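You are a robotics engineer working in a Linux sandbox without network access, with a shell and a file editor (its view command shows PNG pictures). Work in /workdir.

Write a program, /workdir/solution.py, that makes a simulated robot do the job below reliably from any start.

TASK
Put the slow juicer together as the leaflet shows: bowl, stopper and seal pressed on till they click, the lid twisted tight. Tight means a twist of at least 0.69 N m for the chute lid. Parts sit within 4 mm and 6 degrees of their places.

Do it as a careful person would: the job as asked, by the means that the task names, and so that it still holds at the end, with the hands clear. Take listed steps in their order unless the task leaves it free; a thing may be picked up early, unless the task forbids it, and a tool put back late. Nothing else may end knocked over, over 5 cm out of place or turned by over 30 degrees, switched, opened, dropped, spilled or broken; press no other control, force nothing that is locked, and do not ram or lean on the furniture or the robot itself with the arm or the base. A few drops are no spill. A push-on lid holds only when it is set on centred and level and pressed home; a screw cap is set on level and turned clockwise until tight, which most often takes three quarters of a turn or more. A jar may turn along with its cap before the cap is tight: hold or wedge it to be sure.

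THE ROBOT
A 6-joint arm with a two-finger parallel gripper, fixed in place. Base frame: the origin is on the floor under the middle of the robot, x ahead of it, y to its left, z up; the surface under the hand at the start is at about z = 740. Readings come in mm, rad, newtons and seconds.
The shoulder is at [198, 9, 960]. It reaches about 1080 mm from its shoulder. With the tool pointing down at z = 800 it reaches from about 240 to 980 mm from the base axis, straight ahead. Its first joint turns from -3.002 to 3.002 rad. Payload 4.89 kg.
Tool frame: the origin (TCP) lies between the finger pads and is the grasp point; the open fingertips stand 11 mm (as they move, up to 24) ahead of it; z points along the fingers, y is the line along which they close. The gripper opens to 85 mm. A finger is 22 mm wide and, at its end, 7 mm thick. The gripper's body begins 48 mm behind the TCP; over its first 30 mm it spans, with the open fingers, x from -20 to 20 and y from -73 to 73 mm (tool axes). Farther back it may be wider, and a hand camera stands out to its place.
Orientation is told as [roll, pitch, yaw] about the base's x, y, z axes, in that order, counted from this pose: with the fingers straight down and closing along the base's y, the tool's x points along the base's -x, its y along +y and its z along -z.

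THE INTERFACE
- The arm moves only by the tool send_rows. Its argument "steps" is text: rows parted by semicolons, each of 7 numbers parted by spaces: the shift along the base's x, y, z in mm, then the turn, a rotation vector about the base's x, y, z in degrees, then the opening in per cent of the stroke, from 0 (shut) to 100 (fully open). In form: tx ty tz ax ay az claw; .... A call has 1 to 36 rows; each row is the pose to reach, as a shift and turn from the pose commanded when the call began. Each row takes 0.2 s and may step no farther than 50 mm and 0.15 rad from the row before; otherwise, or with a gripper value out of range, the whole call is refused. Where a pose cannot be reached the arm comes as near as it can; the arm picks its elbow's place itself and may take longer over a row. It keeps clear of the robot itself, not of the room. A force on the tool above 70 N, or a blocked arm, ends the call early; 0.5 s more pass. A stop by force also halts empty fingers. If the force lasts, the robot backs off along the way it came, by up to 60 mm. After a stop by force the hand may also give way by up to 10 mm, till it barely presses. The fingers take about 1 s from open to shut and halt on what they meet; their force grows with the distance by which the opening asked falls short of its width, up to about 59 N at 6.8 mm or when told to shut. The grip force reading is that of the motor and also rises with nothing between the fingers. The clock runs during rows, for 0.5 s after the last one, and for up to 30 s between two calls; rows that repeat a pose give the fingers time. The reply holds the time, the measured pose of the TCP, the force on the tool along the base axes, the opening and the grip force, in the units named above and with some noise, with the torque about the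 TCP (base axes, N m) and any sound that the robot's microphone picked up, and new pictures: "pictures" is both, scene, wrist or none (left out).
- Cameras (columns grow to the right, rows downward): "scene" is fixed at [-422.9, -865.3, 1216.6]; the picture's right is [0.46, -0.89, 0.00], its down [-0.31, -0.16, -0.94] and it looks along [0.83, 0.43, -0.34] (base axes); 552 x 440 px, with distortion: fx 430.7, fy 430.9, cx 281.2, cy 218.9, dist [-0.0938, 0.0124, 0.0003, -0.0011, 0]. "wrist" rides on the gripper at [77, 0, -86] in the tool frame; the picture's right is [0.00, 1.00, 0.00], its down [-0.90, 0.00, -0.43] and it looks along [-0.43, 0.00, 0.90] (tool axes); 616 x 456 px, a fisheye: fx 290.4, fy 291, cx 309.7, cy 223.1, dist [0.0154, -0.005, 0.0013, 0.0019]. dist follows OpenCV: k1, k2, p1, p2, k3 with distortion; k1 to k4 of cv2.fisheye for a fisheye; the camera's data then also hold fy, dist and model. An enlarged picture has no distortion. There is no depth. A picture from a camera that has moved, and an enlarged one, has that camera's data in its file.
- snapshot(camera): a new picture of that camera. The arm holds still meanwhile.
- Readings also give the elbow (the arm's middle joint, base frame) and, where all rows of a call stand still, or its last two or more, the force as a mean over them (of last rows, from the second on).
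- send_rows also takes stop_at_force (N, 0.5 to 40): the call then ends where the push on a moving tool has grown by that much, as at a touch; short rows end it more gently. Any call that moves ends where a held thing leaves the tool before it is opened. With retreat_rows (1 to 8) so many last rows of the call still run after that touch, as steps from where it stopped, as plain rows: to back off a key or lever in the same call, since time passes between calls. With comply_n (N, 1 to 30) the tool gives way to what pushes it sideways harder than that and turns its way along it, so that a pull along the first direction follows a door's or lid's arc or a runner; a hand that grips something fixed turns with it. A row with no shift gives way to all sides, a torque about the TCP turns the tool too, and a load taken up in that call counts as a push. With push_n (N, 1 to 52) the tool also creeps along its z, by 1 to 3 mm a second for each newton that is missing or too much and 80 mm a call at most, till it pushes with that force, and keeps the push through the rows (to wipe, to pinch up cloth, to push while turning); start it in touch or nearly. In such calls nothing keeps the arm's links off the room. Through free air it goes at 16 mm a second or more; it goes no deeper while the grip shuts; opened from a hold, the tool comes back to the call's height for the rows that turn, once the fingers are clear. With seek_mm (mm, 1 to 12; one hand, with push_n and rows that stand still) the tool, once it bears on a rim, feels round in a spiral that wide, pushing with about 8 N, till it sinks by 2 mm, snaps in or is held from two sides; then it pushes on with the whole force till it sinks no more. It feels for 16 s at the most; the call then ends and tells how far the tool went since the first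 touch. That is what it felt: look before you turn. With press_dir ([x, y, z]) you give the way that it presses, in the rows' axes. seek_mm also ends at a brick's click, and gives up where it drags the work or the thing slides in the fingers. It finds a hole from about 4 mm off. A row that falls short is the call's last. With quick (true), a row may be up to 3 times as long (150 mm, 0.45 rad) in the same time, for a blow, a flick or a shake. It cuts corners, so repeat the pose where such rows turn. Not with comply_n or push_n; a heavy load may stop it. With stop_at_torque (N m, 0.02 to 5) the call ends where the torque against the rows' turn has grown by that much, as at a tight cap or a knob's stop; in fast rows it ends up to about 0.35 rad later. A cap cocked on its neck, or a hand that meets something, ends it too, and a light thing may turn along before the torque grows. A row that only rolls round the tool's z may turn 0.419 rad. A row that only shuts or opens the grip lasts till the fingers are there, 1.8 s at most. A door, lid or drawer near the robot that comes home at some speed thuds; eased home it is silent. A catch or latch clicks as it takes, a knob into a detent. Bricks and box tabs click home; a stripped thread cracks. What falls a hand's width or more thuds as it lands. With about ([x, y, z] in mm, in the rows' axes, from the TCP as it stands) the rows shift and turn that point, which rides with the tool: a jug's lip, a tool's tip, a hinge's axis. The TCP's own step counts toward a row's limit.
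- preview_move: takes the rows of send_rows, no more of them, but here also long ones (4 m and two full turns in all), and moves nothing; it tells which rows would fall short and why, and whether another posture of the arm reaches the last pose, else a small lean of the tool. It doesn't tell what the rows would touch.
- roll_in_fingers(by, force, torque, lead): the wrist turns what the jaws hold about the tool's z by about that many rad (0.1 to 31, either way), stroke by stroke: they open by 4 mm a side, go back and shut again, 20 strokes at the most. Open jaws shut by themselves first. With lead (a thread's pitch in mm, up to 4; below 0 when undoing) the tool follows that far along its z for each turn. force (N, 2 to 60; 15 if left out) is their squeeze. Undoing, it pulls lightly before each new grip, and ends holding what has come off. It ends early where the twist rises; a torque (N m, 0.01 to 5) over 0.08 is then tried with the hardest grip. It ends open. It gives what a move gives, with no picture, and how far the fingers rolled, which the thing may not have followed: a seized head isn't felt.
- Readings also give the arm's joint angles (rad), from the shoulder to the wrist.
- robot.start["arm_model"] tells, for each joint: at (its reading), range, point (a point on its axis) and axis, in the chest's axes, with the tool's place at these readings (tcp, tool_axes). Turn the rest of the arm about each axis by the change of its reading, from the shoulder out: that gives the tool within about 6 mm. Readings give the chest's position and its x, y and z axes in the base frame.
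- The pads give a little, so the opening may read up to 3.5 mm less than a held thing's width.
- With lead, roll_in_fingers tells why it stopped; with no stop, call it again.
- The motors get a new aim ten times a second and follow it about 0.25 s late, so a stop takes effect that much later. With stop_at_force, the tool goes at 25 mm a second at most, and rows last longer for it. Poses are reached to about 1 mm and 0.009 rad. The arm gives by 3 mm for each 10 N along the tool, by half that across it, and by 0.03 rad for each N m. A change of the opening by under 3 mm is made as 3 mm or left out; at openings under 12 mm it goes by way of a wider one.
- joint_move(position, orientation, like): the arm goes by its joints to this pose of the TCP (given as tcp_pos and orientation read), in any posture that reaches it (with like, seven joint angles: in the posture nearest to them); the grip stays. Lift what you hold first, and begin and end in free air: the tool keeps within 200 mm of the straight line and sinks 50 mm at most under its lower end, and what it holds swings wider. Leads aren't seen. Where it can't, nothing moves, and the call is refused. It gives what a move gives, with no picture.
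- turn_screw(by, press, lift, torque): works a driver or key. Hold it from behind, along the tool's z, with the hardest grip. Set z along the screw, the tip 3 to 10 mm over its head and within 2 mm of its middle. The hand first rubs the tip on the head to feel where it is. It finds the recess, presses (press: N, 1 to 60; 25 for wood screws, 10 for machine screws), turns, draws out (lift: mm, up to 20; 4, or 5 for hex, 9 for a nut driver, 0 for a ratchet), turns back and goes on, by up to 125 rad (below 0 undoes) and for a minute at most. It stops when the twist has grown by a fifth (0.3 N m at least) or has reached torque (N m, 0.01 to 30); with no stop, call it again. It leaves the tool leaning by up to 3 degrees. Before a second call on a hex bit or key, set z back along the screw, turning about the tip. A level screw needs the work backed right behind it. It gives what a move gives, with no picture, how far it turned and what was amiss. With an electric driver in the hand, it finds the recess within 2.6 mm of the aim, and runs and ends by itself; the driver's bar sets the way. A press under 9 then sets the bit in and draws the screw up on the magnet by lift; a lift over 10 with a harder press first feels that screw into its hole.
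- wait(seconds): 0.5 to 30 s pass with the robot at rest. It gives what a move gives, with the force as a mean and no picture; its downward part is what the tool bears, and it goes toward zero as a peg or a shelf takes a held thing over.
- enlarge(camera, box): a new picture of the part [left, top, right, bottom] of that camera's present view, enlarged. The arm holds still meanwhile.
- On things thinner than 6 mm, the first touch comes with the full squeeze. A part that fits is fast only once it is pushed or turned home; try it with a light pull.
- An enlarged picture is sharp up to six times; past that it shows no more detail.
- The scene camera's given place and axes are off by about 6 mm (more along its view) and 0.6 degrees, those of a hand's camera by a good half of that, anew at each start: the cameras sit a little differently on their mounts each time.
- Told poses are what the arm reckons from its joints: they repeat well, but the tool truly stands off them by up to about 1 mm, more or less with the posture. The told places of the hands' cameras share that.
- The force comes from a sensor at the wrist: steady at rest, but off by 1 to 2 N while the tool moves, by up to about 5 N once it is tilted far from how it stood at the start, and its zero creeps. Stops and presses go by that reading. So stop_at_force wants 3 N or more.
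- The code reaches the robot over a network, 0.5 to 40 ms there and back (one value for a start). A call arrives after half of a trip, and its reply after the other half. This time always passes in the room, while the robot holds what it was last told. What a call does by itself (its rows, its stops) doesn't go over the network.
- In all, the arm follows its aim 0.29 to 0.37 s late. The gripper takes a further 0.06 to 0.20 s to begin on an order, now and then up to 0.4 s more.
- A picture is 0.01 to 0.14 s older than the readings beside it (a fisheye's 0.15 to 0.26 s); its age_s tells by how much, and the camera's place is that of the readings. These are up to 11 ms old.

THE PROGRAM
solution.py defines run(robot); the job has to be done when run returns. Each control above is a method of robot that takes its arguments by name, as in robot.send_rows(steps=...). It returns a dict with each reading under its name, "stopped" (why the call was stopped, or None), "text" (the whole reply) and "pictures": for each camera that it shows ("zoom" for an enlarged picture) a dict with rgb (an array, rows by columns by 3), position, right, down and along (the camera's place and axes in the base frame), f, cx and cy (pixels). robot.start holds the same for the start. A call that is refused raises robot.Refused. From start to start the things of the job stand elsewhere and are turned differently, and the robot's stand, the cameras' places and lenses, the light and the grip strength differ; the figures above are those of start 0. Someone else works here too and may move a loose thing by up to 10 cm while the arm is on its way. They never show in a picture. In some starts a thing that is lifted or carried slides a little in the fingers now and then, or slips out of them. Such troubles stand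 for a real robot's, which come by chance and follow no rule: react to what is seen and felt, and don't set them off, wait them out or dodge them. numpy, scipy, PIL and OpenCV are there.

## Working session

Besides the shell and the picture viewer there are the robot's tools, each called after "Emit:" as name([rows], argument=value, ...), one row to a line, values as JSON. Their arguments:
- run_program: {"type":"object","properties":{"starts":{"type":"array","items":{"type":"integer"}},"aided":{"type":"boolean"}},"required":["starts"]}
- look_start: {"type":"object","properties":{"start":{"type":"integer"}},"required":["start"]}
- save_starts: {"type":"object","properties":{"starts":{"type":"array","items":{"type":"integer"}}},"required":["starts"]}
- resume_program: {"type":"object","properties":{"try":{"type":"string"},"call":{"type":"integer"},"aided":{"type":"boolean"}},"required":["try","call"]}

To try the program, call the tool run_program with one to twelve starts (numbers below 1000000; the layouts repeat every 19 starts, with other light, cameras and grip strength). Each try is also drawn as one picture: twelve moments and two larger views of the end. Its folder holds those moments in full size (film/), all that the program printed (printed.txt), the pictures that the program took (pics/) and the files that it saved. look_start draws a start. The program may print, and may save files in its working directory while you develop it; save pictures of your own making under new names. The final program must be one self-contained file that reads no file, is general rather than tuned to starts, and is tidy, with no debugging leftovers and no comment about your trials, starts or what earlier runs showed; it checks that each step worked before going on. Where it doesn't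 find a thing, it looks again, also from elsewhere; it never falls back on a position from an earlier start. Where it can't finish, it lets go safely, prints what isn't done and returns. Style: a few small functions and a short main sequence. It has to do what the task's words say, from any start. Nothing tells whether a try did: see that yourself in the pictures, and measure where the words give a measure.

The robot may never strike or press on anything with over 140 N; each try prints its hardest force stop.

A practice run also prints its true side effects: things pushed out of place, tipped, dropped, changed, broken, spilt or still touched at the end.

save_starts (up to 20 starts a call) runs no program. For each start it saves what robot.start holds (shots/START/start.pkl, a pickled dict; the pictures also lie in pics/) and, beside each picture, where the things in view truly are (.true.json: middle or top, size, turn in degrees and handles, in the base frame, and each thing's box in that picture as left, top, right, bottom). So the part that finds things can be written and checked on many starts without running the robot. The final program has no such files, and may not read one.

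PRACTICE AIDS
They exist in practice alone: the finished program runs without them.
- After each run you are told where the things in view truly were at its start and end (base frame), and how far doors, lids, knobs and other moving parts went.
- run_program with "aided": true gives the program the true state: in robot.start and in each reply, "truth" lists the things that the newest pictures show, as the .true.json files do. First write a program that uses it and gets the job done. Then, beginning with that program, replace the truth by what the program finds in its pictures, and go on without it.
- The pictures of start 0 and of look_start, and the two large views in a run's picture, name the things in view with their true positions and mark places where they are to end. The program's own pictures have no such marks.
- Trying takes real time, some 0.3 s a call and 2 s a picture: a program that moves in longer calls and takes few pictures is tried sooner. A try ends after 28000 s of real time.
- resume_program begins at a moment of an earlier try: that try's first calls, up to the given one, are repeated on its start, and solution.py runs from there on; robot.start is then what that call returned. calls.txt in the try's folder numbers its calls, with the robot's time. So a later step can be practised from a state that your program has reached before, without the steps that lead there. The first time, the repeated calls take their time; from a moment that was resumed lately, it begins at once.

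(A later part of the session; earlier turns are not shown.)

```bash
cd /workdir && cat src/1_vision.py src/2_arm.py
```

```text
"""Assembles the slow juicer in the order of its leaflet.

Every part is found, and measured again in the fingers, by fitting its known
outline to enlarged pictures of the hand camera. Lengths are in mm, angles in
degrees, poses are 4 x 4 matrices.
"""
import itertools
from collections import namedtuple
from contextlib import suppress
from dataclasses import dataclass

import cv2
import numpy as np
from scipy.optimize import least_squares
from scipy.spatial.transform import Rotation

TABLE = 740.0
X, Y, Z = np.eye(3)


# ---------------------------------------------------------------- geometry

def shift(x=0.0, y=0.0, z=0.0):
    pose = np.eye(4)
    pose[:3, 3] = x, y, z
    return pose


def turn(vector):
    """The pose that turns by a rotation vector given in degrees."""
    pose = np.eye(4)
    pose[:3, :3] = cv2.Rodrigues(np.radians(np.asarray(vector, float)))[0]
    return pose


def turn_of(pose):
    return Rotation.from_matrix(pose[:3, :3]).as_rotvec(degrees=True)


def nudge(six):
    return shift(*six[:3]) @ turn(six[3:])


def raised(pose, height):
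    return shift(z=height) @ pose


def backed(tool, distance):
    """The tool's pose drawn back along its fingers."""
    return tool @ shift(z=-distance)


def carry(pose, points):
    return points @ pose[:3, :3].T + pose[:3, 3]


def unit(vectors):
    return vectors / (np.linalg.norm(vectors, axis=-1, keepdims=True) + 1e-9)


def heading(vector):
    return np.degrees(np.arctan2(vector[1], vector[0]))


def angle_between(a, b):
    return np.degrees(np.arccos(np.clip(unit(a) @ unit(b), -1, 1)))


def tilt_of(pose):
    return angle_between(pose[:3, 2], Z)


def wrap(angle):
    return (angle + 180) % 360 - 180


def grid(*axes):
    return np.stack(np.meshgrid(*axes, indexing="ij"), -1).reshape(-1, len(axes))


def span(half, step):
    return np.arange(-int(half / step), int(half / step) + 1) * step


inv, norm = np.linalg.inv, np.linalg.norm


# ------------------------------------------------------------------ shapes

def ring(radius, z, x=0.0, y=0.0, arc=(0, 360)):
    """Points on a level circle, each with its tangent (n x 6)."""
    count = max(8, int((20 + radius) * (arc[1] - arc[0]) / 360))
    a = np.radians(np.linspace(*arc, count, endpoint=False) + 1)
    return np.c_[x + radius * np.cos(a), y + radius * np.sin(a), z + 0 * a,
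                 -np.sin(a), np.cos(a), 0 * a]


def line(a, b, step=3.0):
    """Points on a straight edge, each with its tangent (n x 6)."""
    a, b = np.array(a, float), np.array(b, float)
    count = max(2, int(norm(b - a) / step))
    steps = (np.arange(count)[:, None] + 0.5) / count
    return np.c_[a + steps * (b - a), np.tile(unit(b - a), (count, 1))]


class Shape:
    """A turned body, given as coloured (radius, height) outlines, with further edges."""

    def __init__(self, *outlines, extra=()):
        self.solid = np.zeros((700, 300), np.uint8)
        self.walls, self.sides, self.patches, corners = [], [], {}, {}
        for colour, numbers in outlines:
            outline = np.reshape(numbers, (-1, 2)).astype(float)
            if colour != "clear":
                cv2.fillPoly(self.solid, [np.int32(outline * 4 + [0, 8])], 1)
            for before, a, b in zip(np.roll(outline, 1, axis=0), outline, np.roll(outline, -1, axis=0)):
                self.walls.append((a, b))
                if a[0] > 0 and angle_between(a - before, b - a) > 35:
                    corners[tuple(a)] = ring(*a)
                if abs(b[1] - a[1]) > 5 and min(a[0], b[0]) > 0:
                    self.sides.append((a, b))
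                if norm(b - a) > 3.5 and max(a[0], b[0]) > 0:
                    self.patches[colour] = np.vstack([*self.patches.get(colour, []), *ring(*(a + b) / 2)[::3, :3]])
        self.solid = cv2.erode(self.solid, np.ones((3, 3), np.uint8))
        self.round = Shape(*outlines) if len(extra) else self
        self.rims = np.vstack([*corners.values(), *extra])
        self.radius, self.height = np.max(self.walls, axis=(0, 1))
        self.hull = np.vstack([self.rims[::4, :3], ring(self.radius, 0)[::4, :3]])

    def rests(self):
        """The poses in which it can rest on a table, from upright to upside down."""
        a, b = np.transpose(self.walls, (1, 0, 2))
        r, z = ((a + b) / 2).T
        centre = np.array([0, np.average(z, weights=r * r * (b - a)[:, 1])])
        outline = cv2.convexHull(np.float32([*a, *a * [-1, 1]]))[:, 0]
        poses = {}
        for a, b in zip(outline, np.roll(outline, -1, axis=0)):
            up = unit(b - a)[::-1] * [-1, 1]
            if up[0] < 0.01 and 1.5 < (centre - a) @ unit(b - a) < norm(b - a) - 1.5:
                tilt = abs(heading(up[::-1]))
                poses[tilt] = shift(self.height / 2 * up[0], 0, -a @ up) @ turn(tilt * Y)
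        return [poses[tilt] for tilt in sorted(poses)]

    def distance(self, points):
        """How far these points, given in the shape's frame, are from its surface."""
        a, b = np.transpose(self.walls, (1, 0, 2))
        offset = np.c_[np.hypot(points[:, 0], points[:, 1]), points[:, 2]][:, None] - a
        share = np.clip((offset * (b - a)).sum(-1) / ((b - a) ** 2).sum(-1), 0, 1)
        return norm(offset - share[..., None] * (b - a), axis=-1).min(axis=1)

    def shows(self, points, eye):
        """Which of these points the body itself does not hide from the eye."""
        depth = np.geomspace(0.6, 2.2 * max(self.radius, self.height / 2), 110)
        ray = points[:, None] + unit(eye - points)[:, None] * depth[:, None]
        rows = np.clip(ray[..., 2] * 4 + 8, 0, 699).astype(int)
        cols = np.clip(np.hypot(ray[..., 0], ray[..., 1]) * 4, 0, 299).astype(int)
        return ~self.solid[rows, cols].any(axis=1)

    def edges(self, eye):
        """The rims and silhouettes that are seen from the eye."""
        found = [self.rims]
        for (r0, z0), (r1, z1) in self.sides:
            cosine = (r0 + (r1 - r0) / (z1 - z0) * (eye[2] - z0)) / (np.hypot(*eye[:2]) + 1e-6)
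            for sign in (1, -1) if abs(cosine) < 0.9 else ():
                a = np.arctan2(eye[1], eye[0]) + sign * np.arccos(cosine)
                way = np.array([np.cos(a), np.sin(a), 0])
                found.append(line(r0 * way + z0 * Z, r1 * way + z1 * Z))
        found = np.vstack(found)
        return found[self.shows(found[:, :3], eye)]


def mat_rings():
    for s, radius in itertools.product((1, -1), (35.85, 37.9)):
        yield ring(radius, 12.9, s * 100.9, arc=(-90 * s - 30, -90 * s + 210))


def mat_edges():
    yield from mat_rings()
    for s in (1, -1):
        for t in (1, -1):
            start = {(1, 1): 0, (-1, 1): 90, (-1, -1): 180, (1, -1): 270}[s, t]
            yield ring(40, 6, s * 103, t * 20, arc=(start, start + 90))
            yield line((s * 20, t * 60, 6), (s * 103, t * 60, 6))
        yield line((s * 143, -20, 6), (s * 143, 20, 6))


def bowl_edges():
    yield from (ring(11.45, 25.3, 84.7), ring(8.55, 25.3, 84.7), line((-96.3, -14, 16.3), (-96.3, 14, 16.3)))
    for s in (1, -1):
        yield line((-94, s * 16.45, 16.3), (-58, s * 16.45, 16.3))
        yield line((58, s * 10.85, 8.6), (76, s * 10.85, 8.6))


def auger_edges():
    t = np.linspace(0, 1, 50)
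    for start, (r0, r1, bulge, z0, z1) in itertools.product(
            (0, 180), ((29.5, 18, 5.5, 3.9, 40.6), (25.8, 13.45, 8.8, 8.5, 44.2))):
        radius, a = r0 + (r1 - r0) * t + bulge * t * (1 - t), np.radians(start + 457 * t)
        points = np.c_[radius * np.cos(a), radius * np.sin(a), z0 + (z1 - z0) * t]
        yield np.c_[points, unit(np.gradient(points, axis=0))]
    for start, (angle, r0, r1, z) in itertools.product((0, 180), ((96, 14.2, 18, 43.8), (-1, 26.2, 29.3, 5))):
        way = turn((start + angle) * Z)[:3, 0]
        yield line(r0 * way + z * Z, r1 * way + z * Z, 0.35)


MOTOR_BODY = [("red", [0, 8, 57.9, 8, 51, 90, 55.9, 108, 0, 108]),
              ("dark", [0, 108, 55.9, 108, 55.9, 114, 19.5, 114, 19.5, 118, 17, 120.8, 0, 120.8])]
SHAPES = {
    "body": Shape(*MOTOR_BODY),
    "motor": Shape(*MOTOR_BODY, extra=list(mat_rings())),
    "mat": Shape(*MOTOR_BODY, extra=list(mat_edges())),
    "cup": Shape(("dark", [0, 0, 32.6, 0, 33.75, 70, 30.7, 70, 29.7, 4.5, 0, 4.5])),
    "beaker": Shape(("clear", [0, 0, 32.7, 0, 32.8, 4.4, 0, 4.4]),
                    ("clear", [29.7, 4.4, 32.8, 4.4, 33.75, 70, 30.7, 70])),
    "sieve": Shape(("green", [24.5, 0, 26.9, 0, 29.5, 14, 34.8, 14, 34.8, 28, 31.75, 28, 31.75, 18,
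                              26.8, 14, 24.5, 3]), ("white", [0, 0, 24.5, 0, 24.5, 3, 0, 3])),
    "bowl": Shape(("dark", [20.1, 0, 55.9, 0, 55.9, 6, 20.1, 6]),
                  ("clear", [52.9, 6, 55.9, 6, 55.3, 51.1, 53.7, 51.1]), extra=list(bowl_edges())),
    "seal": Shape(("white", [7.1, 0, 23.85, 0, 23.85, 3, 12.95, 3, 12.95, 13.9, 7.1, 13.9])),
    "stopper": Shape(("green", [0, 0, 5, 0, 6.5, 2.3, 6.5, 14, 10.93, 14, 10.93, 26.8, 10.3, 28, 0, 28])),
    "frame": Shape(("dark", [46.1, 52, 51.4, 52, 51.4, 59.8, 47.1, 59.8]),
                   ("dark", [43.6, 0, 51.4, 0, 51.4, 6, 43.6, 6])),
    "basket": Shape(("brown", [41.5, 56.3, 44.6, 56.3, 44.6, 73, 41.5, 73]),
                    ("dark", [32.7, 5.5, 35.5, 5.5, 44.6, 56.3, 41.5, 56.3]),
                    ("brown", [24.5, 0, 34.6, 0, 35.5, 5.5, 24.5, 5.5])),
    "auger": Shape(("brown", [0, 0, 25.6, 0, 25.3, 11, 22.8, 22, 18.8, 33, 13.9, 44, 0, 44]),
                   ("brown", [0, 44, 6.9, 44, 6.65, 59.2, 0, 59.2]), extra=list(auger_edges())),
    "lid": Shape(("dark", [56.8, 0, 60.2, 0, 60.2, 7.4, 56.8, 7.4]),
                 ("clear", [56.8, 7.4, 60.2, 7.4, 60, 40, 57.9, 44, 22, 44, 22, 96, 18.9, 97, 18.9, 40,
                            56.8, 40])),
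    "hopper": Shape(("red", [23, 0, 26, 0, 26, 14, 29, 15, 45.65, 34.1, 45.65, 44, 42.55, 44,
                             42.55, 34.3, 24.85, 16.2, 19.2, 16.2, 19.2, 12, 23, 12])),
    "pusher": Shape(("dark", [0, 0, 17.7, 0, 17.7, 50, 23.35, 50, 23.35, 53.8, 10.95, 53.8, 10.95, 77,
                              13.85, 79.6, 13.8, 87.5, 0, 87.5])),
}


# ---------------------------------------------------------------- pictures

def camera_pose(picture):
    pose = shift(*picture["position"])
    pose[:3, :3] = Rotation.from_matrix(
        np.c_[picture["right"], picture["down"], picture["along"]]).as_matrix()
    return pose


def to_pixels(lens, points):
    """Projects points given in the camera's frame."""
    xy, z = points[..., :2], points[..., 2:]
    if lens.get("model") == "fisheye":
        r = norm(xy, axis=-1, keepdims=True) + 1e-6
        a = np.arctan2(r, z)
        xy = xy / r * a * np.polyval([*lens["dist"][::-1], 1], a * a)
    else:
        xy = xy / np.maximum(z, 1)
        if lens.get("model") == "radial":
            r2 = np.minimum((xy * xy).sum(-1, keepdims=True), 2)
            xy = xy * (1 + lens["dist"][0] * r2 + lens["dist"][1] * r2 * r2)
    return xy * [lens["f"], lens.get("fy", lens["f"])] + [lens["cx"], lens["cy"]]


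def sample(image, pixels, border=cv2.BORDER_CONSTANT):
    where = np.ascontiguousarray(pixels, np.float32)
    return np.concatenate([cv2.remap(image, where[i:i + 30000], None, cv2.INTER_LINEAR,
                                     borderMode=border) for i in range(0, len(where), 30000)])


class View:
    """A picture with its camera; `hand` is the tool's pose and opening at that time."""

    def __init__(self, picture, pose, hand=None):
        self.lens, self.pose, self.hand = picture, pose, hand
        self.blurred, self.masks, self.screens = {}, {}, []
        self.size = np.array(picture["rgb"].shape[1::-1])
        self.tone = cv2.GaussianBlur(np.sqrt(picture["rgb"].astype(np.float32)), (0, 0), 1.1)
        dx, dy = (cv2.Sobel(self.tone, -1, i, 1 - i) / 8 for i in (1, 0))
        power = (dx * dx + dy * dy).sum(-1)
        self.noise = max(np.sqrt(np.percentile(power, 40)), 0.015)
        self.slant = np.dstack([(dx * dx - dy * dy).sum(-1), 2 * (dx * dy).sum(-1)])
        self.slant /= (power + np.float32(3 * self.noise) ** 2)[..., None]

    def pixels(self, points):
        return to_pixels(self.lens, carry(inv(self.pose), points))

    def spread(self, points, poses):
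        """The pixels of a shape's points for each of its poses."""
        local = (inv(self.pose) @ poses).astype(np.float32)
        turned = points.astype(np.float32) @ local[:, :3, :3].transpose(0, 2, 1)
        return to_pixels(self.lens, turned + local[:, None, :3, 3])

    def scale(self, point):
        """Pixels to the mm at this point."""
        return self.lens["f"] / norm(point - self.pose[:3, 3])

    def shows(self, points):
        """Which points lie inside the picture and not behind the hand or a screening part."""
        pixels = self.pixels(points)
        inside = ((pixels > 3) & (pixels < self.size - 4)).all(axis=1)
        for shape, pose in self.screens:
            inside &= shape.shows(carry(inv(pose), points), carry(inv(pose), self.pose[:3, 3]))
        if self.hand is None:
            return inside
        tool, width = self.hand
        steps = np.linspace(0, 1, 40)[:, None, None]
        eye, ends = carry(inv(tool), self.pose[:3, 3]), carry(inv(tool), points)
        ends = eye + (ends - eye) * np.minimum(1, 115 / np.maximum(ends[:, 2:] - eye[2], 1))
        x, y, z = np.abs(eye + steps * (ends - eye) + 200 * Z).transpose(2, 0, 1)
        back = 200 + tip_reach(width) - z
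        outward = y - width / 2
        finger = (back > -2) & (x < 13) & (outward > -1) & (outward < 10 + 0.8 * back)
        links = (back > 36) & (x < 21) & (outward > -1) & (y < 75)
        return inside & ~(finger | links | ((z < 150) & (x < 22) & (y < 75))).any(axis=0)

    def edges(self, shape, pose):
        edges = shape.edges(carry(inv(pose), self.pose[:3, 3]))
        return edges[self.shows(carry(pose, edges[:, :3]))]

    def normals(self, edges, pose):
        pixels = self.pixels(carry(pose, edges[:, :3]))
        along = unit(self.pixels(carry(pose, edges[:, :3] + 0.1 * edges[:, 3:])) - pixels)
        return pixels, along[:, ::-1] * [-1, 1]

    def agreement(self, edges, poses, blur):
        """For each pose, how well the picture's edges run along the shape's (up to 1)."""
        if len(edges) < 12:
            return np.zeros(len(poses))
        sigma = round(2 * blur * self.scale(poses[len(poses) // 2, :3, 3])) / 2
        if sigma not in self.blurred:
            self.blurred[sigma] = cv2.GaussianBlur(self.slant, (0, 0), sigma + 0.1)
        n = self.normals(edges, poses[len(poses) // 2])[1]
        wanted = np.c_[n[:, 0] ** 2 - n[:, 1] ** 2, 2 * n[:, 0] * n[:, 1]]
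        return (sample(self.blurred[sigma], self.spread(edges[:, :3], poses)) * wanted).sum(-1).mean(-1)

    def match(self, edges, pose, reach):
        """The picture's edge within `reach` mm of each model point: where, and how trusty."""
        pixels, normals = self.normals(edges, pose)
        scale = self.scale(carry(pose, edges[:, :3]).mean(axis=0))
        steps = span(max(2.0, reach * scale) + 1, 0.5)
< truncated lines 339-424 >
...nd) * weight).sum(1)
                                  for i, points, found, weight in seen] + [[0]]) * 3 / reach
            return np.r_[off / (1 + off * off) ** 0.3, x]
        x, poses = least_squares(misses, x, max_nfev=15).x, None
    return x


def refine(views, shape, pose, slack, axes=None, reaches=(1.6, 0.9, 0.6, 0.6)):
    """The pose fitted closely; `slack` is its freedom along and about `axes`."""
    axes = shift(*pose[:3, 3]) if axes is None else axes
    inner = inv(axes) @ pose

    def model(x):
        return [axes @ nudge(x * slack) @ inner] * len(views)
    return model(fit_edges(views, shape, model, 6, reaches))[0]


# ------------------------------------------------------- the arm and the room

DOWN = turn(180 * Y)
SHOULDER = np.array([60.0, 0.0, 960.0])
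UPPER_ARM, FOREARM, WRIST_SIDE, WRIST_LINK, WRIST_TO_TCP = 425, 392, 134, 100, 242
STROKE = 85.0
FINGER_BALLS = 24


def arm_posture(tools):
    """For tool poses: the margin to the arm's limits, its last joint's angle, balls round its links."""
    ahead, along = -tools[:, :3, 0], tools[:, :3, 2]
    wrist = tools[:, :3, 3] - WRIST_TO_TCP * along
    out = wrist - SHOULDER
    radius = np.hypot(out[:, 0], out[:, 1])
    swing = np.arctan2(out[:, 1], out[:, 0]) - np.arcsin(np.minimum(1, WRIST_SIDE / radius))
    side = np.c_[-np.sin(swing), np.cos(swing), 0 * swing]
    link = unit(np.cross(along, side))
    knuckle = wrist - WRIST_LINK * link
    chord = knuckle - WRIST_SIDE * side - SHOULDER
    length = norm(chord, axis=1, keepdims=True)
    cosine = np.clip((UPPER_ARM ** 2 + length ** 2 - FOREARM ** 2) / (2 * UPPER_ARM * length), -1, 1)
    elbow = SHOULDER + UPPER_ARM * (cosine * chord + np.sqrt(1 - cosine ** 2) * np.cross(chord, side)) / length
    roll = np.degrees(np.arctan2((np.cross(link, ahead) * along).sum(1), (link * ahead).sum(1)))
    margin = np.min([UPPER_ARM + FOREARM - 14 - length[:, 0], length[:, 0] - 230, radius - 290,
                     90 - 100 * np.abs((along * side).sum(1)), 167 - np.abs(roll),
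                     3 * (np.degrees(swing) + 105), norm(chord + 200 * Z, axis=1) - 300], axis=0)
    links = [(SHOULDER + 138 * side, elbow + 138 * side, 7, 62), (elbow + 138 * side, elbow, 3, 65),
             (elbow, SHOULDER + chord, 9, 46), (SHOULDER + chord - 20 * side, knuckle, 4, 48),
             (knuckle - 20 * link, wrist, 4, 48), (wrist - 20 * along, wrist + 130 * along, 7, 42)]
    balls = [np.c_[a + (b - a) * t, np.full(len(tools), r)]
             for a, b, count, r in links for t in np.linspace(0, 1, count)]
    return margin, roll, np.stack(balls, axis=1)


def hand_balls(width):
    """Balls (x, y, z, radius) round the fingers, then the gripper and its camera, in the tool's frame."""
    tip, half = tip_reach(width), width / 2
    balls = [(x, s * (half + 3.5), tip - back, 3.6)
             for s in (1, -1) for x in (-7.5, 0, 7.5) for back in (3.6, 11, 20, 30)]
    balls += [(82, 0, -95, 21), (55, 0, -110, 12), (-46, 0, -92, 20), (-46, 0, -112, 20), (0, 0, -70, 22)]
    for s in (1, -1):
        balls += [(0, s * (half + 14), tip - 48, 16), (0, s * (half / 2 + 36), tip / 2 - 56, 17),
                  (0, s * 55, -70, 18), (0, s * 25, -70, 22)]
    return np.array(balls, float)


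class Room:
    """Where the juicer and the parts were last seen, and how much space that leaves."""

    def __init__(self):
        self.motor = self.wood = None
        self.parts = {}

    def gap(self, points, skip=(), floor=True):
        """Distance from each point to the nearest thing, with or without the table top."""
        gap = points[:, 2] - TABLE * floor
        if self.motor is None:
            return gap - 125
        x, y, z = carry(inv(self.motor), points).T
        walls = np.minimum(x + 385, 470 - y)
        leaflet = np.max([0.88 * (240 - y) + 0.47 * z, z - 268, -113 - x, x - 313], axis=0)
        clutter = np.maximum(540 - x, z - 340)
        mat = np.max([np.abs(x) - 143, np.abs(y) - 60, z - 10], axis=0)
        fork = np.max([np.abs(x + 58) - 9, np.abs(y) - 24, np.abs(z - 117) - 10], axis=0)
        gap = np.min([gap, walls, leaflet, clutter, mat, fork], axis=0)
        things = [("body", self.motor), ("pusher", self.motor @ shift(z=72))]
        things += [(name, pose) for name, pose in self.parts.items() if name not in skip]
        if "bowl" in self.parts and "bowl" not in skip:
            things += [("seal", self.parts["bowl"] @ shift(x, 0, 12)) for x in (-80, 76)]
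        for name, pose in things:
            shape, local = SHAPES[name], carry(inv(pose), points)
            near = norm(local - shape.height / 2 * Z, axis=1) < gap + shape.radius + shape.height / 2
            gap[near] = np.minimum(gap[near], shape.distance(local[near]))
        return gap

    def screens(self, name, spot):
        """The other parts that may hide something at this spot."""
        return [(SHAPES[other], pose) for other, pose in self.parts.items()
                if other != name and norm(pose[:2, 3] - spot[:2]) < 140]

    def spaces(self, tools, balls, skip=(), leeway=0):
        """For tool poses, the space round each ball of hand and arm; very low where out of reach."""
        margin, _, links = arm_posture(tools)
        reached = margin > -leeway
        centres = balls[:, :3] @ tools[:, :3, :3].transpose(0, 2, 1) + tools[:, None, :3, 3]
        hand = np.dstack([centres, np.tile(balls[:, 3], (len(tools), 1))])
        every = np.concatenate([hand, links], axis=1)
        spaces, every = np.full(every.shape[:2], -1000.0), every[reached]
        spaces[reached] = self.gap(every[..., :3].reshape(-1, 3), skip).reshape(every.shape[:2]) - every[..., 3]
        return spaces


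def station(tool):
    """The tool's place, its lean (a level rotation vector) and its yaw, counted on as the last joint turns."""
    along = tool[:3, 2]
    lean = unit(np.cross(-Z, along)) * angle_between(-Z, along)
    yaw = heading(-(turn(-lean) @ tool)[:3, 0])
    about = heading(tool[:3, 3] - SHOULDER) - 12 - arm_posture(tool[None])[1][0]
    return np.r_[tool[:3, 3], lean[:2], about + wrap(yaw - about)]


def leg_length(a, b):
    return max(norm(b[:3] - a[:3]), 6 * norm(b[3:] - a[3:]))


def route(stations, step):
    """Poses about `step` mm apart through the stations, eased at each of them."""
    poses = []
    for a, b in zip(stations, stations[1:]):
        for t in np.linspace(0, 1, int(1.4 * leg_length(a, b) / step) + 2)[1:]:
            at = a + (b - a) * (t - 0.4 * np.sin(2 * np.pi * t) / (2 * np.pi))
            poses.append(shift(*at[:3]) @ turn([*at[3:5], 0]) @ turn(at[5] * Z) @ DOWN)
    return np.array(poses)


def ways(start, goal):
    """Lists of stations from start to goal: the plain ways, then detours, the shortest first."""
    def length(way):
        return sum(map(leg_length, way, way[1:]))

    def lifted(end, height):
        return np.r_[end[:2], max(end[2], height), end[3:]]
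    plain, detours, dice = [[start, goal]], [], np.random.default_rng(0)
    for height in np.arange(min(start[2], goal[2]) + 30, 1300, 30):
        up, over = lifted(start, height), lifted(goal, height)
        plain += [[start, up, over, goal]] + [[start, via, goal] for via in (up, over)]
    for _ in range(400):
        via = start + dice.random() * (goal - start) + dice.normal(0, [110, 110, 50, 5, 5, 0])
        up, over = (lifted(end, end[2] + dice.exponential(50)) for end in (start, goal))
        detours.append([start, up, lifted(via, dice.uniform(900, 1250)), over, goal])
    return sorted(plain, key=length) + sorted(detours, key=length)


class Mishap(Exception):
    """A step did not go as meant; it is tried again after a fresh look."""


@dataclass
class Load:
    """The part in the fingers."""
    name: str
    pose: np.ndarray            # in the tool's frame
    width: float                # of the fingers when it was taken
    source: np.ndarray          # where it was taken from
    fit: np.ndarray = None      # of its outline to the last picture, in the tool's frame
    rating: float = 0.0         # of that fit when it was taken


class Hand:
    """Moves the tool, works the fingers and takes pictures."""

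    def __init__(self, robot, room):
        self.robot, self.room, self.heard = robot, room, ""
        self.read(robot.start)
        self.opening = STROKE
        self.lens = robot.start["pictures"]["wrist"]
        self.mount = inv(self.pose) @ camera_pose(self.lens)
        self.correction = np.eye(4)
        self.load = None

    def read(self, reply):
        self.reply, self.width = reply, reply["width"]
        self.heard += str(reply.get("heard") or "")
        self.pose = shift(*reply["tcp_pos"])
        self.pose[:3, :3] = Rotation.from_euler("xyz", reply["orientation"]).as_matrix() @ DOWN[:3, :3]
        return reply

    def follow(self, poses, **options):
        """Runs through the poses; tells whether it got to the end without a stop that was asked for."""
        for first in range(0, len(poses), 36):
            rows = [[*(pose[:3, 3] - self.pose[:3, 3]), *turn_of(pose @ inv(self.pose)),
                     100 * self.opening / STROKE] for pose in poses[first:first + 36]]
            text = "; ".join(" ".join(f"{value:.2f}" for value in row) for row in rows)
            stopped = self.read(self.robot.send_rows(steps=text, **options))["stopped"] or ""
            if self.load and ("left the tool" in stopped or self.width < self.load.width - 2.5):
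                raise Mishap(f"the {self.let_go()} has left the fingers")
            if any("out of reach" in key for key in self.reply):
                raise Mishap("a pose is out of reach")
            if stopped and not options and "left the tool" not in stopped:
                raise Mishap("the hand has met something")
            if stopped:
                return False
        return True

    def let_go(self):
        """Notes that the held part is loose again, where the fingers last had it."""
        load, self.load = self.load, None
        self.room.parts[load.name] = self.pose @ load.pose
        return load.name

    def glide(self, goal, step=25, **options):
        """Goes straight to the goal."""
        for _ in range(2):
            poses = route([station(self.pose), station(goal)], step)
            arrived = self.follow([*poses, poses[-1]], **options)
            if arrived or "left the tool" not in self.reply["stopped"]:
                break
        return arrived

    def settle(self, goal, point=np.zeros(3)):
        """Goes to a goal nearby and works off what this point of the tool falls short by."""
        self.glide(goal, 15)
        for leeway in np.arange(0.45, 0.9, 0.08):
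            miss = carry(goal, point) - carry(self.pose, point)
            if norm(miss[:2]) < leeway:
                break
            self.follow([shift(*0.8 * miss) @ self.pose] * 2)

    def rise(self, height, step=15, **options):
        """Goes straight up, or down, from where the tool is."""
        return self.glide(raised(self.pose, height), step, **options)

    def fingers(self, opening):
        self.opening = float(np.clip(opening, 0, STROKE))
        self.follow([self.pose] * 3)

    def balls(self):
        balls = hand_balls(self.width)
        if self.load:
            points = carry(self.load.pose, SHAPES[self.load.name].hull)
            balls = np.vstack([balls, np.c_[points, np.full(len(points), 3)]])
        return balls

    def clearance(self, way):
        """The least space that a way leaves, but for what is as tight at its two ends."""
        poses, balls = np.array([self.pose, *route(way, 25)]), self.balls()
        away = np.array([norm(poses[:, :2, 3] - end[:2], axis=1) for end in (way[0], way[-1])])
        lowest = (poses[:, 2, :3] @ balls[:, :3].T - balls[:, 3]).min(axis=1) + poses[:, 2, 3] - TABLE
        if (lowest < np.minimum(25 if self.load else 105, 2 * away.min(axis=0) - 20)).any():
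            return 0
        leeway = max(7, 3 - arm_posture(poses[:1])[0][0])
        space = self.room.spaces(poses, balls, leeway=leeway).min(axis=1)
        excused = (np.maximum(space[[0, -1], None], -5) - 3 + away / 4).min(axis=0)
        return space[space < excused].min(initial=99)

    def plan(self, goal):
        """Stations of a short way to the goal that keeps clear of everything."""
        rated = []
        for way in ways(station(self.pose), station(goal)):
            rated.append((self.clearance(way), way))
            if rated[-1][0] >= 25:
                break
        space, way = max(rated, key=lambda found: found[0])
        if len(rated) > 45: log("tight", space, len(rated), self.pose[:3, 3], goal[:3, 3])
        if space < 6:
            raise Mishap("there is no clear way")
        return way

    def travel(self, goal):
        """Goes to the goal round whatever is in the way."""
        poses = route(self.plan(goal), 28 if self.load else 42)
        if not self.follow([*poses, poses[-1]]):
            raise Mishap("a move was cut short")

    def picture(self, points):
        """An enlarged picture that holds these points."""
        pixels = to_pixels(self.lens, carry(inv(self.pose @ self.mount), points))
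        size = np.array(self.lens["rgb"].shape[1::-1])
        low = np.clip(pixels.min(axis=0) - 4, 0, size - 40)
        high = np.clip(pixels.max(axis=0) + 4, low + 39, size - 1)
        picture = self.robot.enlarge(camera="wrist", box=[int(v) for v in (*low, *high)])["pictures"]["zoom"]
        tool = camera_pose(picture) @ inv(self.mount)
        tool[:3, 3] = self.pose[:3, 3]
        return View(picture, tool @ self.mount @ self.correction, (tool, self.width))

    def picture_round(self, centre, radius):
        across = (self.pose @ self.mount)[:3, :2]
        return self.picture(centre + radius * np.vstack([across.T, -across.T]))

    def face(self, centre, distance, yaw=None, pitch=5):
        """Goes where the camera has a free view of this spot."""
        yaw = heading(centre - SHOULDER) if yaw is None else yaw
        choices = grid(span(180, 20), np.arange(-45, 16, 10), [1, 1.2, 1.45, 1.8])
        sight = turn(-10 * Y)[:3, 2] * distance
        tools = np.array([shift(*centre) @ turn((yaw + a) * Z) @ turn(b * Y) @ DOWN
                          @ shift(*-(self.mount[:3, 3] + c * sight)) for a, b, c in choices])
        eyes = (tools @ self.mount)[:, :3, 3]
        rays = centre + unit(eyes - centre)[:, None] * np.linspace(100, distance, 8)[:, None]
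        free = self.room.gap(rays.reshape(-1, 3)).reshape(len(tools), -1).min(axis=1)
        space = self.room.spaces(tools, self.balls()).min(axis=1)
        cost = (np.abs(choices[:, 0]) / 8 + np.abs(choices[:, 1] - pitch) + 50 * choices[:, 2]
                + 10 * np.maximum(0, 30 - space) + 2 * np.maximum(0, 30 - free))
        self.travel(tools[cost.argmin()])

    def look(self, centre, radius, distance, yaw=None, pitch=5):
        self.face(centre, distance, yaw, pitch)
        return self.picture_round(centre, radius)
```

```bash
cd /workdir && sed -n 335,426p src/1_vision.py; cat src/3_find.py
```

```text
        """The picture's edge within `reach` mm of each model point: where, and how trusty."""
        pixels, normals = self.normals(edges, pose)
        scale = self.scale(carry(pose, edges[:, :3]).mean(axis=0))
        steps = span(max(2.0, reach * scale) + 1, 0.5)
        across = pixels[:, None] + steps[:, None] * normals[:, None]
        along = (normals[:, ::-1] * [-1, 1])[:, None]
        tone = sum(sample(self.tone, across + k * along, cv2.BORDER_REPLICATE) for k in (-3, -1, 1, 3))
        slope, steps = norm(tone[:, 2:] - tone[:, :-2], axis=2) / 4, steps[1:-1]
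        best = (slope * (1 - 0.5 * (steps / steps[-1]) ** 2))[:, 1:-1].argmax(axis=1) + 1
        a, b, c = (slope[np.arange(len(best)), best + k] for k in (-1, 0, 1))
        offset = steps[best] + 0.25 * np.clip((c - a) / (2 * b - a - c + 1e-6), -2, 2)
        trust = (b >= np.maximum(a, c)) * b ** 2 / (b ** 2 + (4 * self.noise) ** 2)
        return pixels + offset[:, None] * normals, normals * (trust / scale)[:, None]

    def mask(self, colour, wood):
        """Where the picture has this colour, as set against the table's wood."""
        if not self.masks:
            r, g, b = np.moveaxis(np.log((self.tone ** 2 + 2) / wood), 2, 0)
            plain = (r - b < -0.13) & (r - g > -0.42)
            self.masks = {"green": r - g < -0.42, "red": r - g > 0.4,
                          "brown": (r - b > 0.08) & (np.abs(r - g) < 0.4), "dark": plain & (g < 0),
                          "white": plain & (g > -0.1), "clear": plain & (g > -0.3)}
        return self.masks[colour].astype(np.float32)

    def colouring(self, shape, poses, wood):
        """For each pose, how well the shape's colours are found in the picture (up to 1)."""
        pose, hits = poses[len(poses) // 2], [np.zeros((len(poses), 1))]
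        eye = carry(inv(pose), self.pose[:3, 3])
        for colour, points in shape.patches.items():
            points = points[shape.shows(points, eye) & self.shows(carry(pose, points))]
            points = points[::1 + len(points) * len(poses) // 600000]
            if len(points):
                hits.append(sample(self.mask(colour, wood), self.spread(points, poses)))
        return np.minimum(1.0, 0.3 + np.hstack(hits).mean(axis=1))

    def likeness(self, shape, poses, blur, wood):
        """A quick rating of many poses that differ only by shifts."""
        edges = shape.edges(carry(inv(poses[len(poses) // 2]), self.pose[:3, 3]))
        return self.agreement(edges[::1 + len(edges) // 110], poses, blur) * self.colouring(shape, poses, wood)

    def rating(self, shape, pose, wood):
        """How well the shape at this pose fits the picture, in edges and colours (up to 1)."""
        edges = self.edges(shape, pose)
        whole = len(edges) / len(shape.edges(carry(inv(pose), self.pose[:3, 3])))
        fit = self.agreement(edges, pose[None], 0) * self.colouring(shape, pose[None], wood)
        return fit[0] * min(1.0, whole / 0.6)


def tip_reach(width):
    """How far the fingertips stand ahead of the TCP at this opening."""
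    return np.interp(width, [0, 22, 42, 68, 85], [23.6, 23.9, 22.2, 17, 11])


def best_of(view, shape, poses, blur):
    """Of these poses, the one that agrees best with the picture."""
    edges = view.edges(shape, poses[len(poses) // 2])
    edges = edges[::1 + len(edges) * len(poses) // 1500000]
    return poses[view.agreement(edges, poses, blur).argmax()]


def best_turned(view, shape, pose, turns, offsets, blur):
    """The best of the pose's turns about the vertical, each shifted by each level offset."""
    upright, best = shift(*pose[:3, 3]), []
    for angle in turns:
        poses = slid(upright @ turn(angle * Z) @ inv(upright) @ pose, offsets)
        scores = view.agreement(view.edges(shape, poses[len(poses) // 2]), poses, blur)
        best.append((scores.max(), poses[scores.argmax()]))
    return max(best, key=lambda found: found[0])[1]


def slid(pose, offsets):
    """The pose shifted by each of these offsets, level ones or in space."""
    poses = np.tile(pose, (len(offsets), 1, 1))
    poses[:, :len(offsets[0]), 3] += offsets
    return poses


def fit_edges(views, shape, model, size, reaches, poses=None):
    """Fits model(x), which gives the shape's pose for each view, to the views' edges."""
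    x = np.zeros(size)
    for reach in reaches:
        seen = []
        for i, (view, pose) in enumerate(zip(views, poses or model(x))):
            edges = view.edges(shape, pose)
            if len(edges) >= 12:
                seen.append((i, edges[:, :3], *view.match(edges, pose, reach)))

        def misses(x):
            trial = model(x)
            off = np.concatenate([((views[i].pixels(carry(trial[i], points)) - found) * weight).sum(1)
                                  for i, points, found, weight in seen] + [[0]]) * 3 / reach
            return np.r_[off / (1 + off * off) ** 0.3, x]


# ---------------------------------------------------------- finding the juicer

def spot_motor(picture):
    """Roughly where the red motor with its dark top stands in the scene camera's picture."""
    view = View(picture, camera_pose(picture))
    r, g, b = np.moveaxis(view.tone ** 2 + 2, 2, 0)
    spots = grid(span(1100, 8), span(1100, 8), [TABLE])
    right, ahead = view.pose[:3, 0], unit(view.pose[:3, 2] * [1, 1, 0])

    def share(mask, offsets):
        return sample(mask.astype(np.float32), view.pixels(spots[:, None] + offsets)).mean(axis=1)
    red = share(r > 2.3 * g, [s * right + z * Z - 25 * ahead for s in (-40, 0, 40) for z in (35, 60, 85)])
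    dark = share(r < 1.4 * b, [s * right + 114 * Z for s in (-35, 35)])
    likely = spots[np.argsort(-red - dark / 2)[:150]]
    return best_of(view, SHAPES["body"], slid(shift(z=TABLE), likely[:, :2]), 3)


def fit_motor(view, rough):
    """The motor's pose in a view from above: x toward the juice side, y away from its lettering."""
    pose = best_turned(view, SHAPES["mat"], rough, np.arange(0, 180, 3), grid(span(72, 4), span(72, 4)), 3)
    pose = best_turned(view, SHAPES["mat"], pose, span(3, 0.5), grid(span(5, 1), span(5, 1)), 1)
    lettering = grid(np.r_[-110:-80, 80:100], np.r_[-54:-45], [8])

    def brightness(pose):
        return np.percentile(sample(view.tone, view.pixels(carry(pose, lettering))[None]), 90)
    return max(pose, pose @ turn(180 * Z), key=brightness)


def calibrate(views, pose):
    """Fits both the motor's pose and the camera's seat on the hand to views from all round."""
    seat_slack, pose_slack = np.array([3, 3, 3, 0.4, 0.4, 0.4]), np.array([5, 5, 0, 0, 0, 2])

    def model(x):
        seat, moved = inv(nudge(x[:6] * seat_slack)), pose @ nudge(x[6:] * pose_slack)
        return [view.pose @ seat @ inv(view.pose) @ moved for view in views]

    def alone(view):
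        offsets = grid(span(16, 1), span(16, 1))
        rough = best_of(view, SHAPES["mat"], slid(pose, offsets), 1.5)
        return refine([view], SHAPES["mat"], rough, [3, 3, 4, 0.4, 0.4, 1], reaches=(4, 3, 2, 1.5))
    first = fit_edges(views, SHAPES["mat"], model, 12, (2, 2, 1.5), [alone(view) for view in views])
    x = fit_edges(views, SHAPES["motor"], model, 12, (1.2, 0.9, 0.7), model(first))
    return nudge(x[:6] * seat_slack), pose @ nudge(x[6:] * pose_slack)


def find_juicer(hand, room):
    rough = spot_motor(hand.robot.start["pictures"]["scene"])
    room.motor = fit_motor(hand.look(carry(rough, 60 * Z), 190, 400), rough)
    views, facing = [], heading(room.motor[:3, 1])
    for x, yaw, pitch in ((0, 0, -25), (-120, 0, 5), (120, 0, 5), (0, 80, 5), (0, 150, 5), (0, -100, -15)):
        hand.face(carry(room.motor, x * X + 60 * Z), 280, facing + yaw, pitch)
        views.append(hand.picture(carry(room.motor, SHAPES["motor"].hull)))
    hand.correction, room.motor = calibrate(views, room.motor)
```

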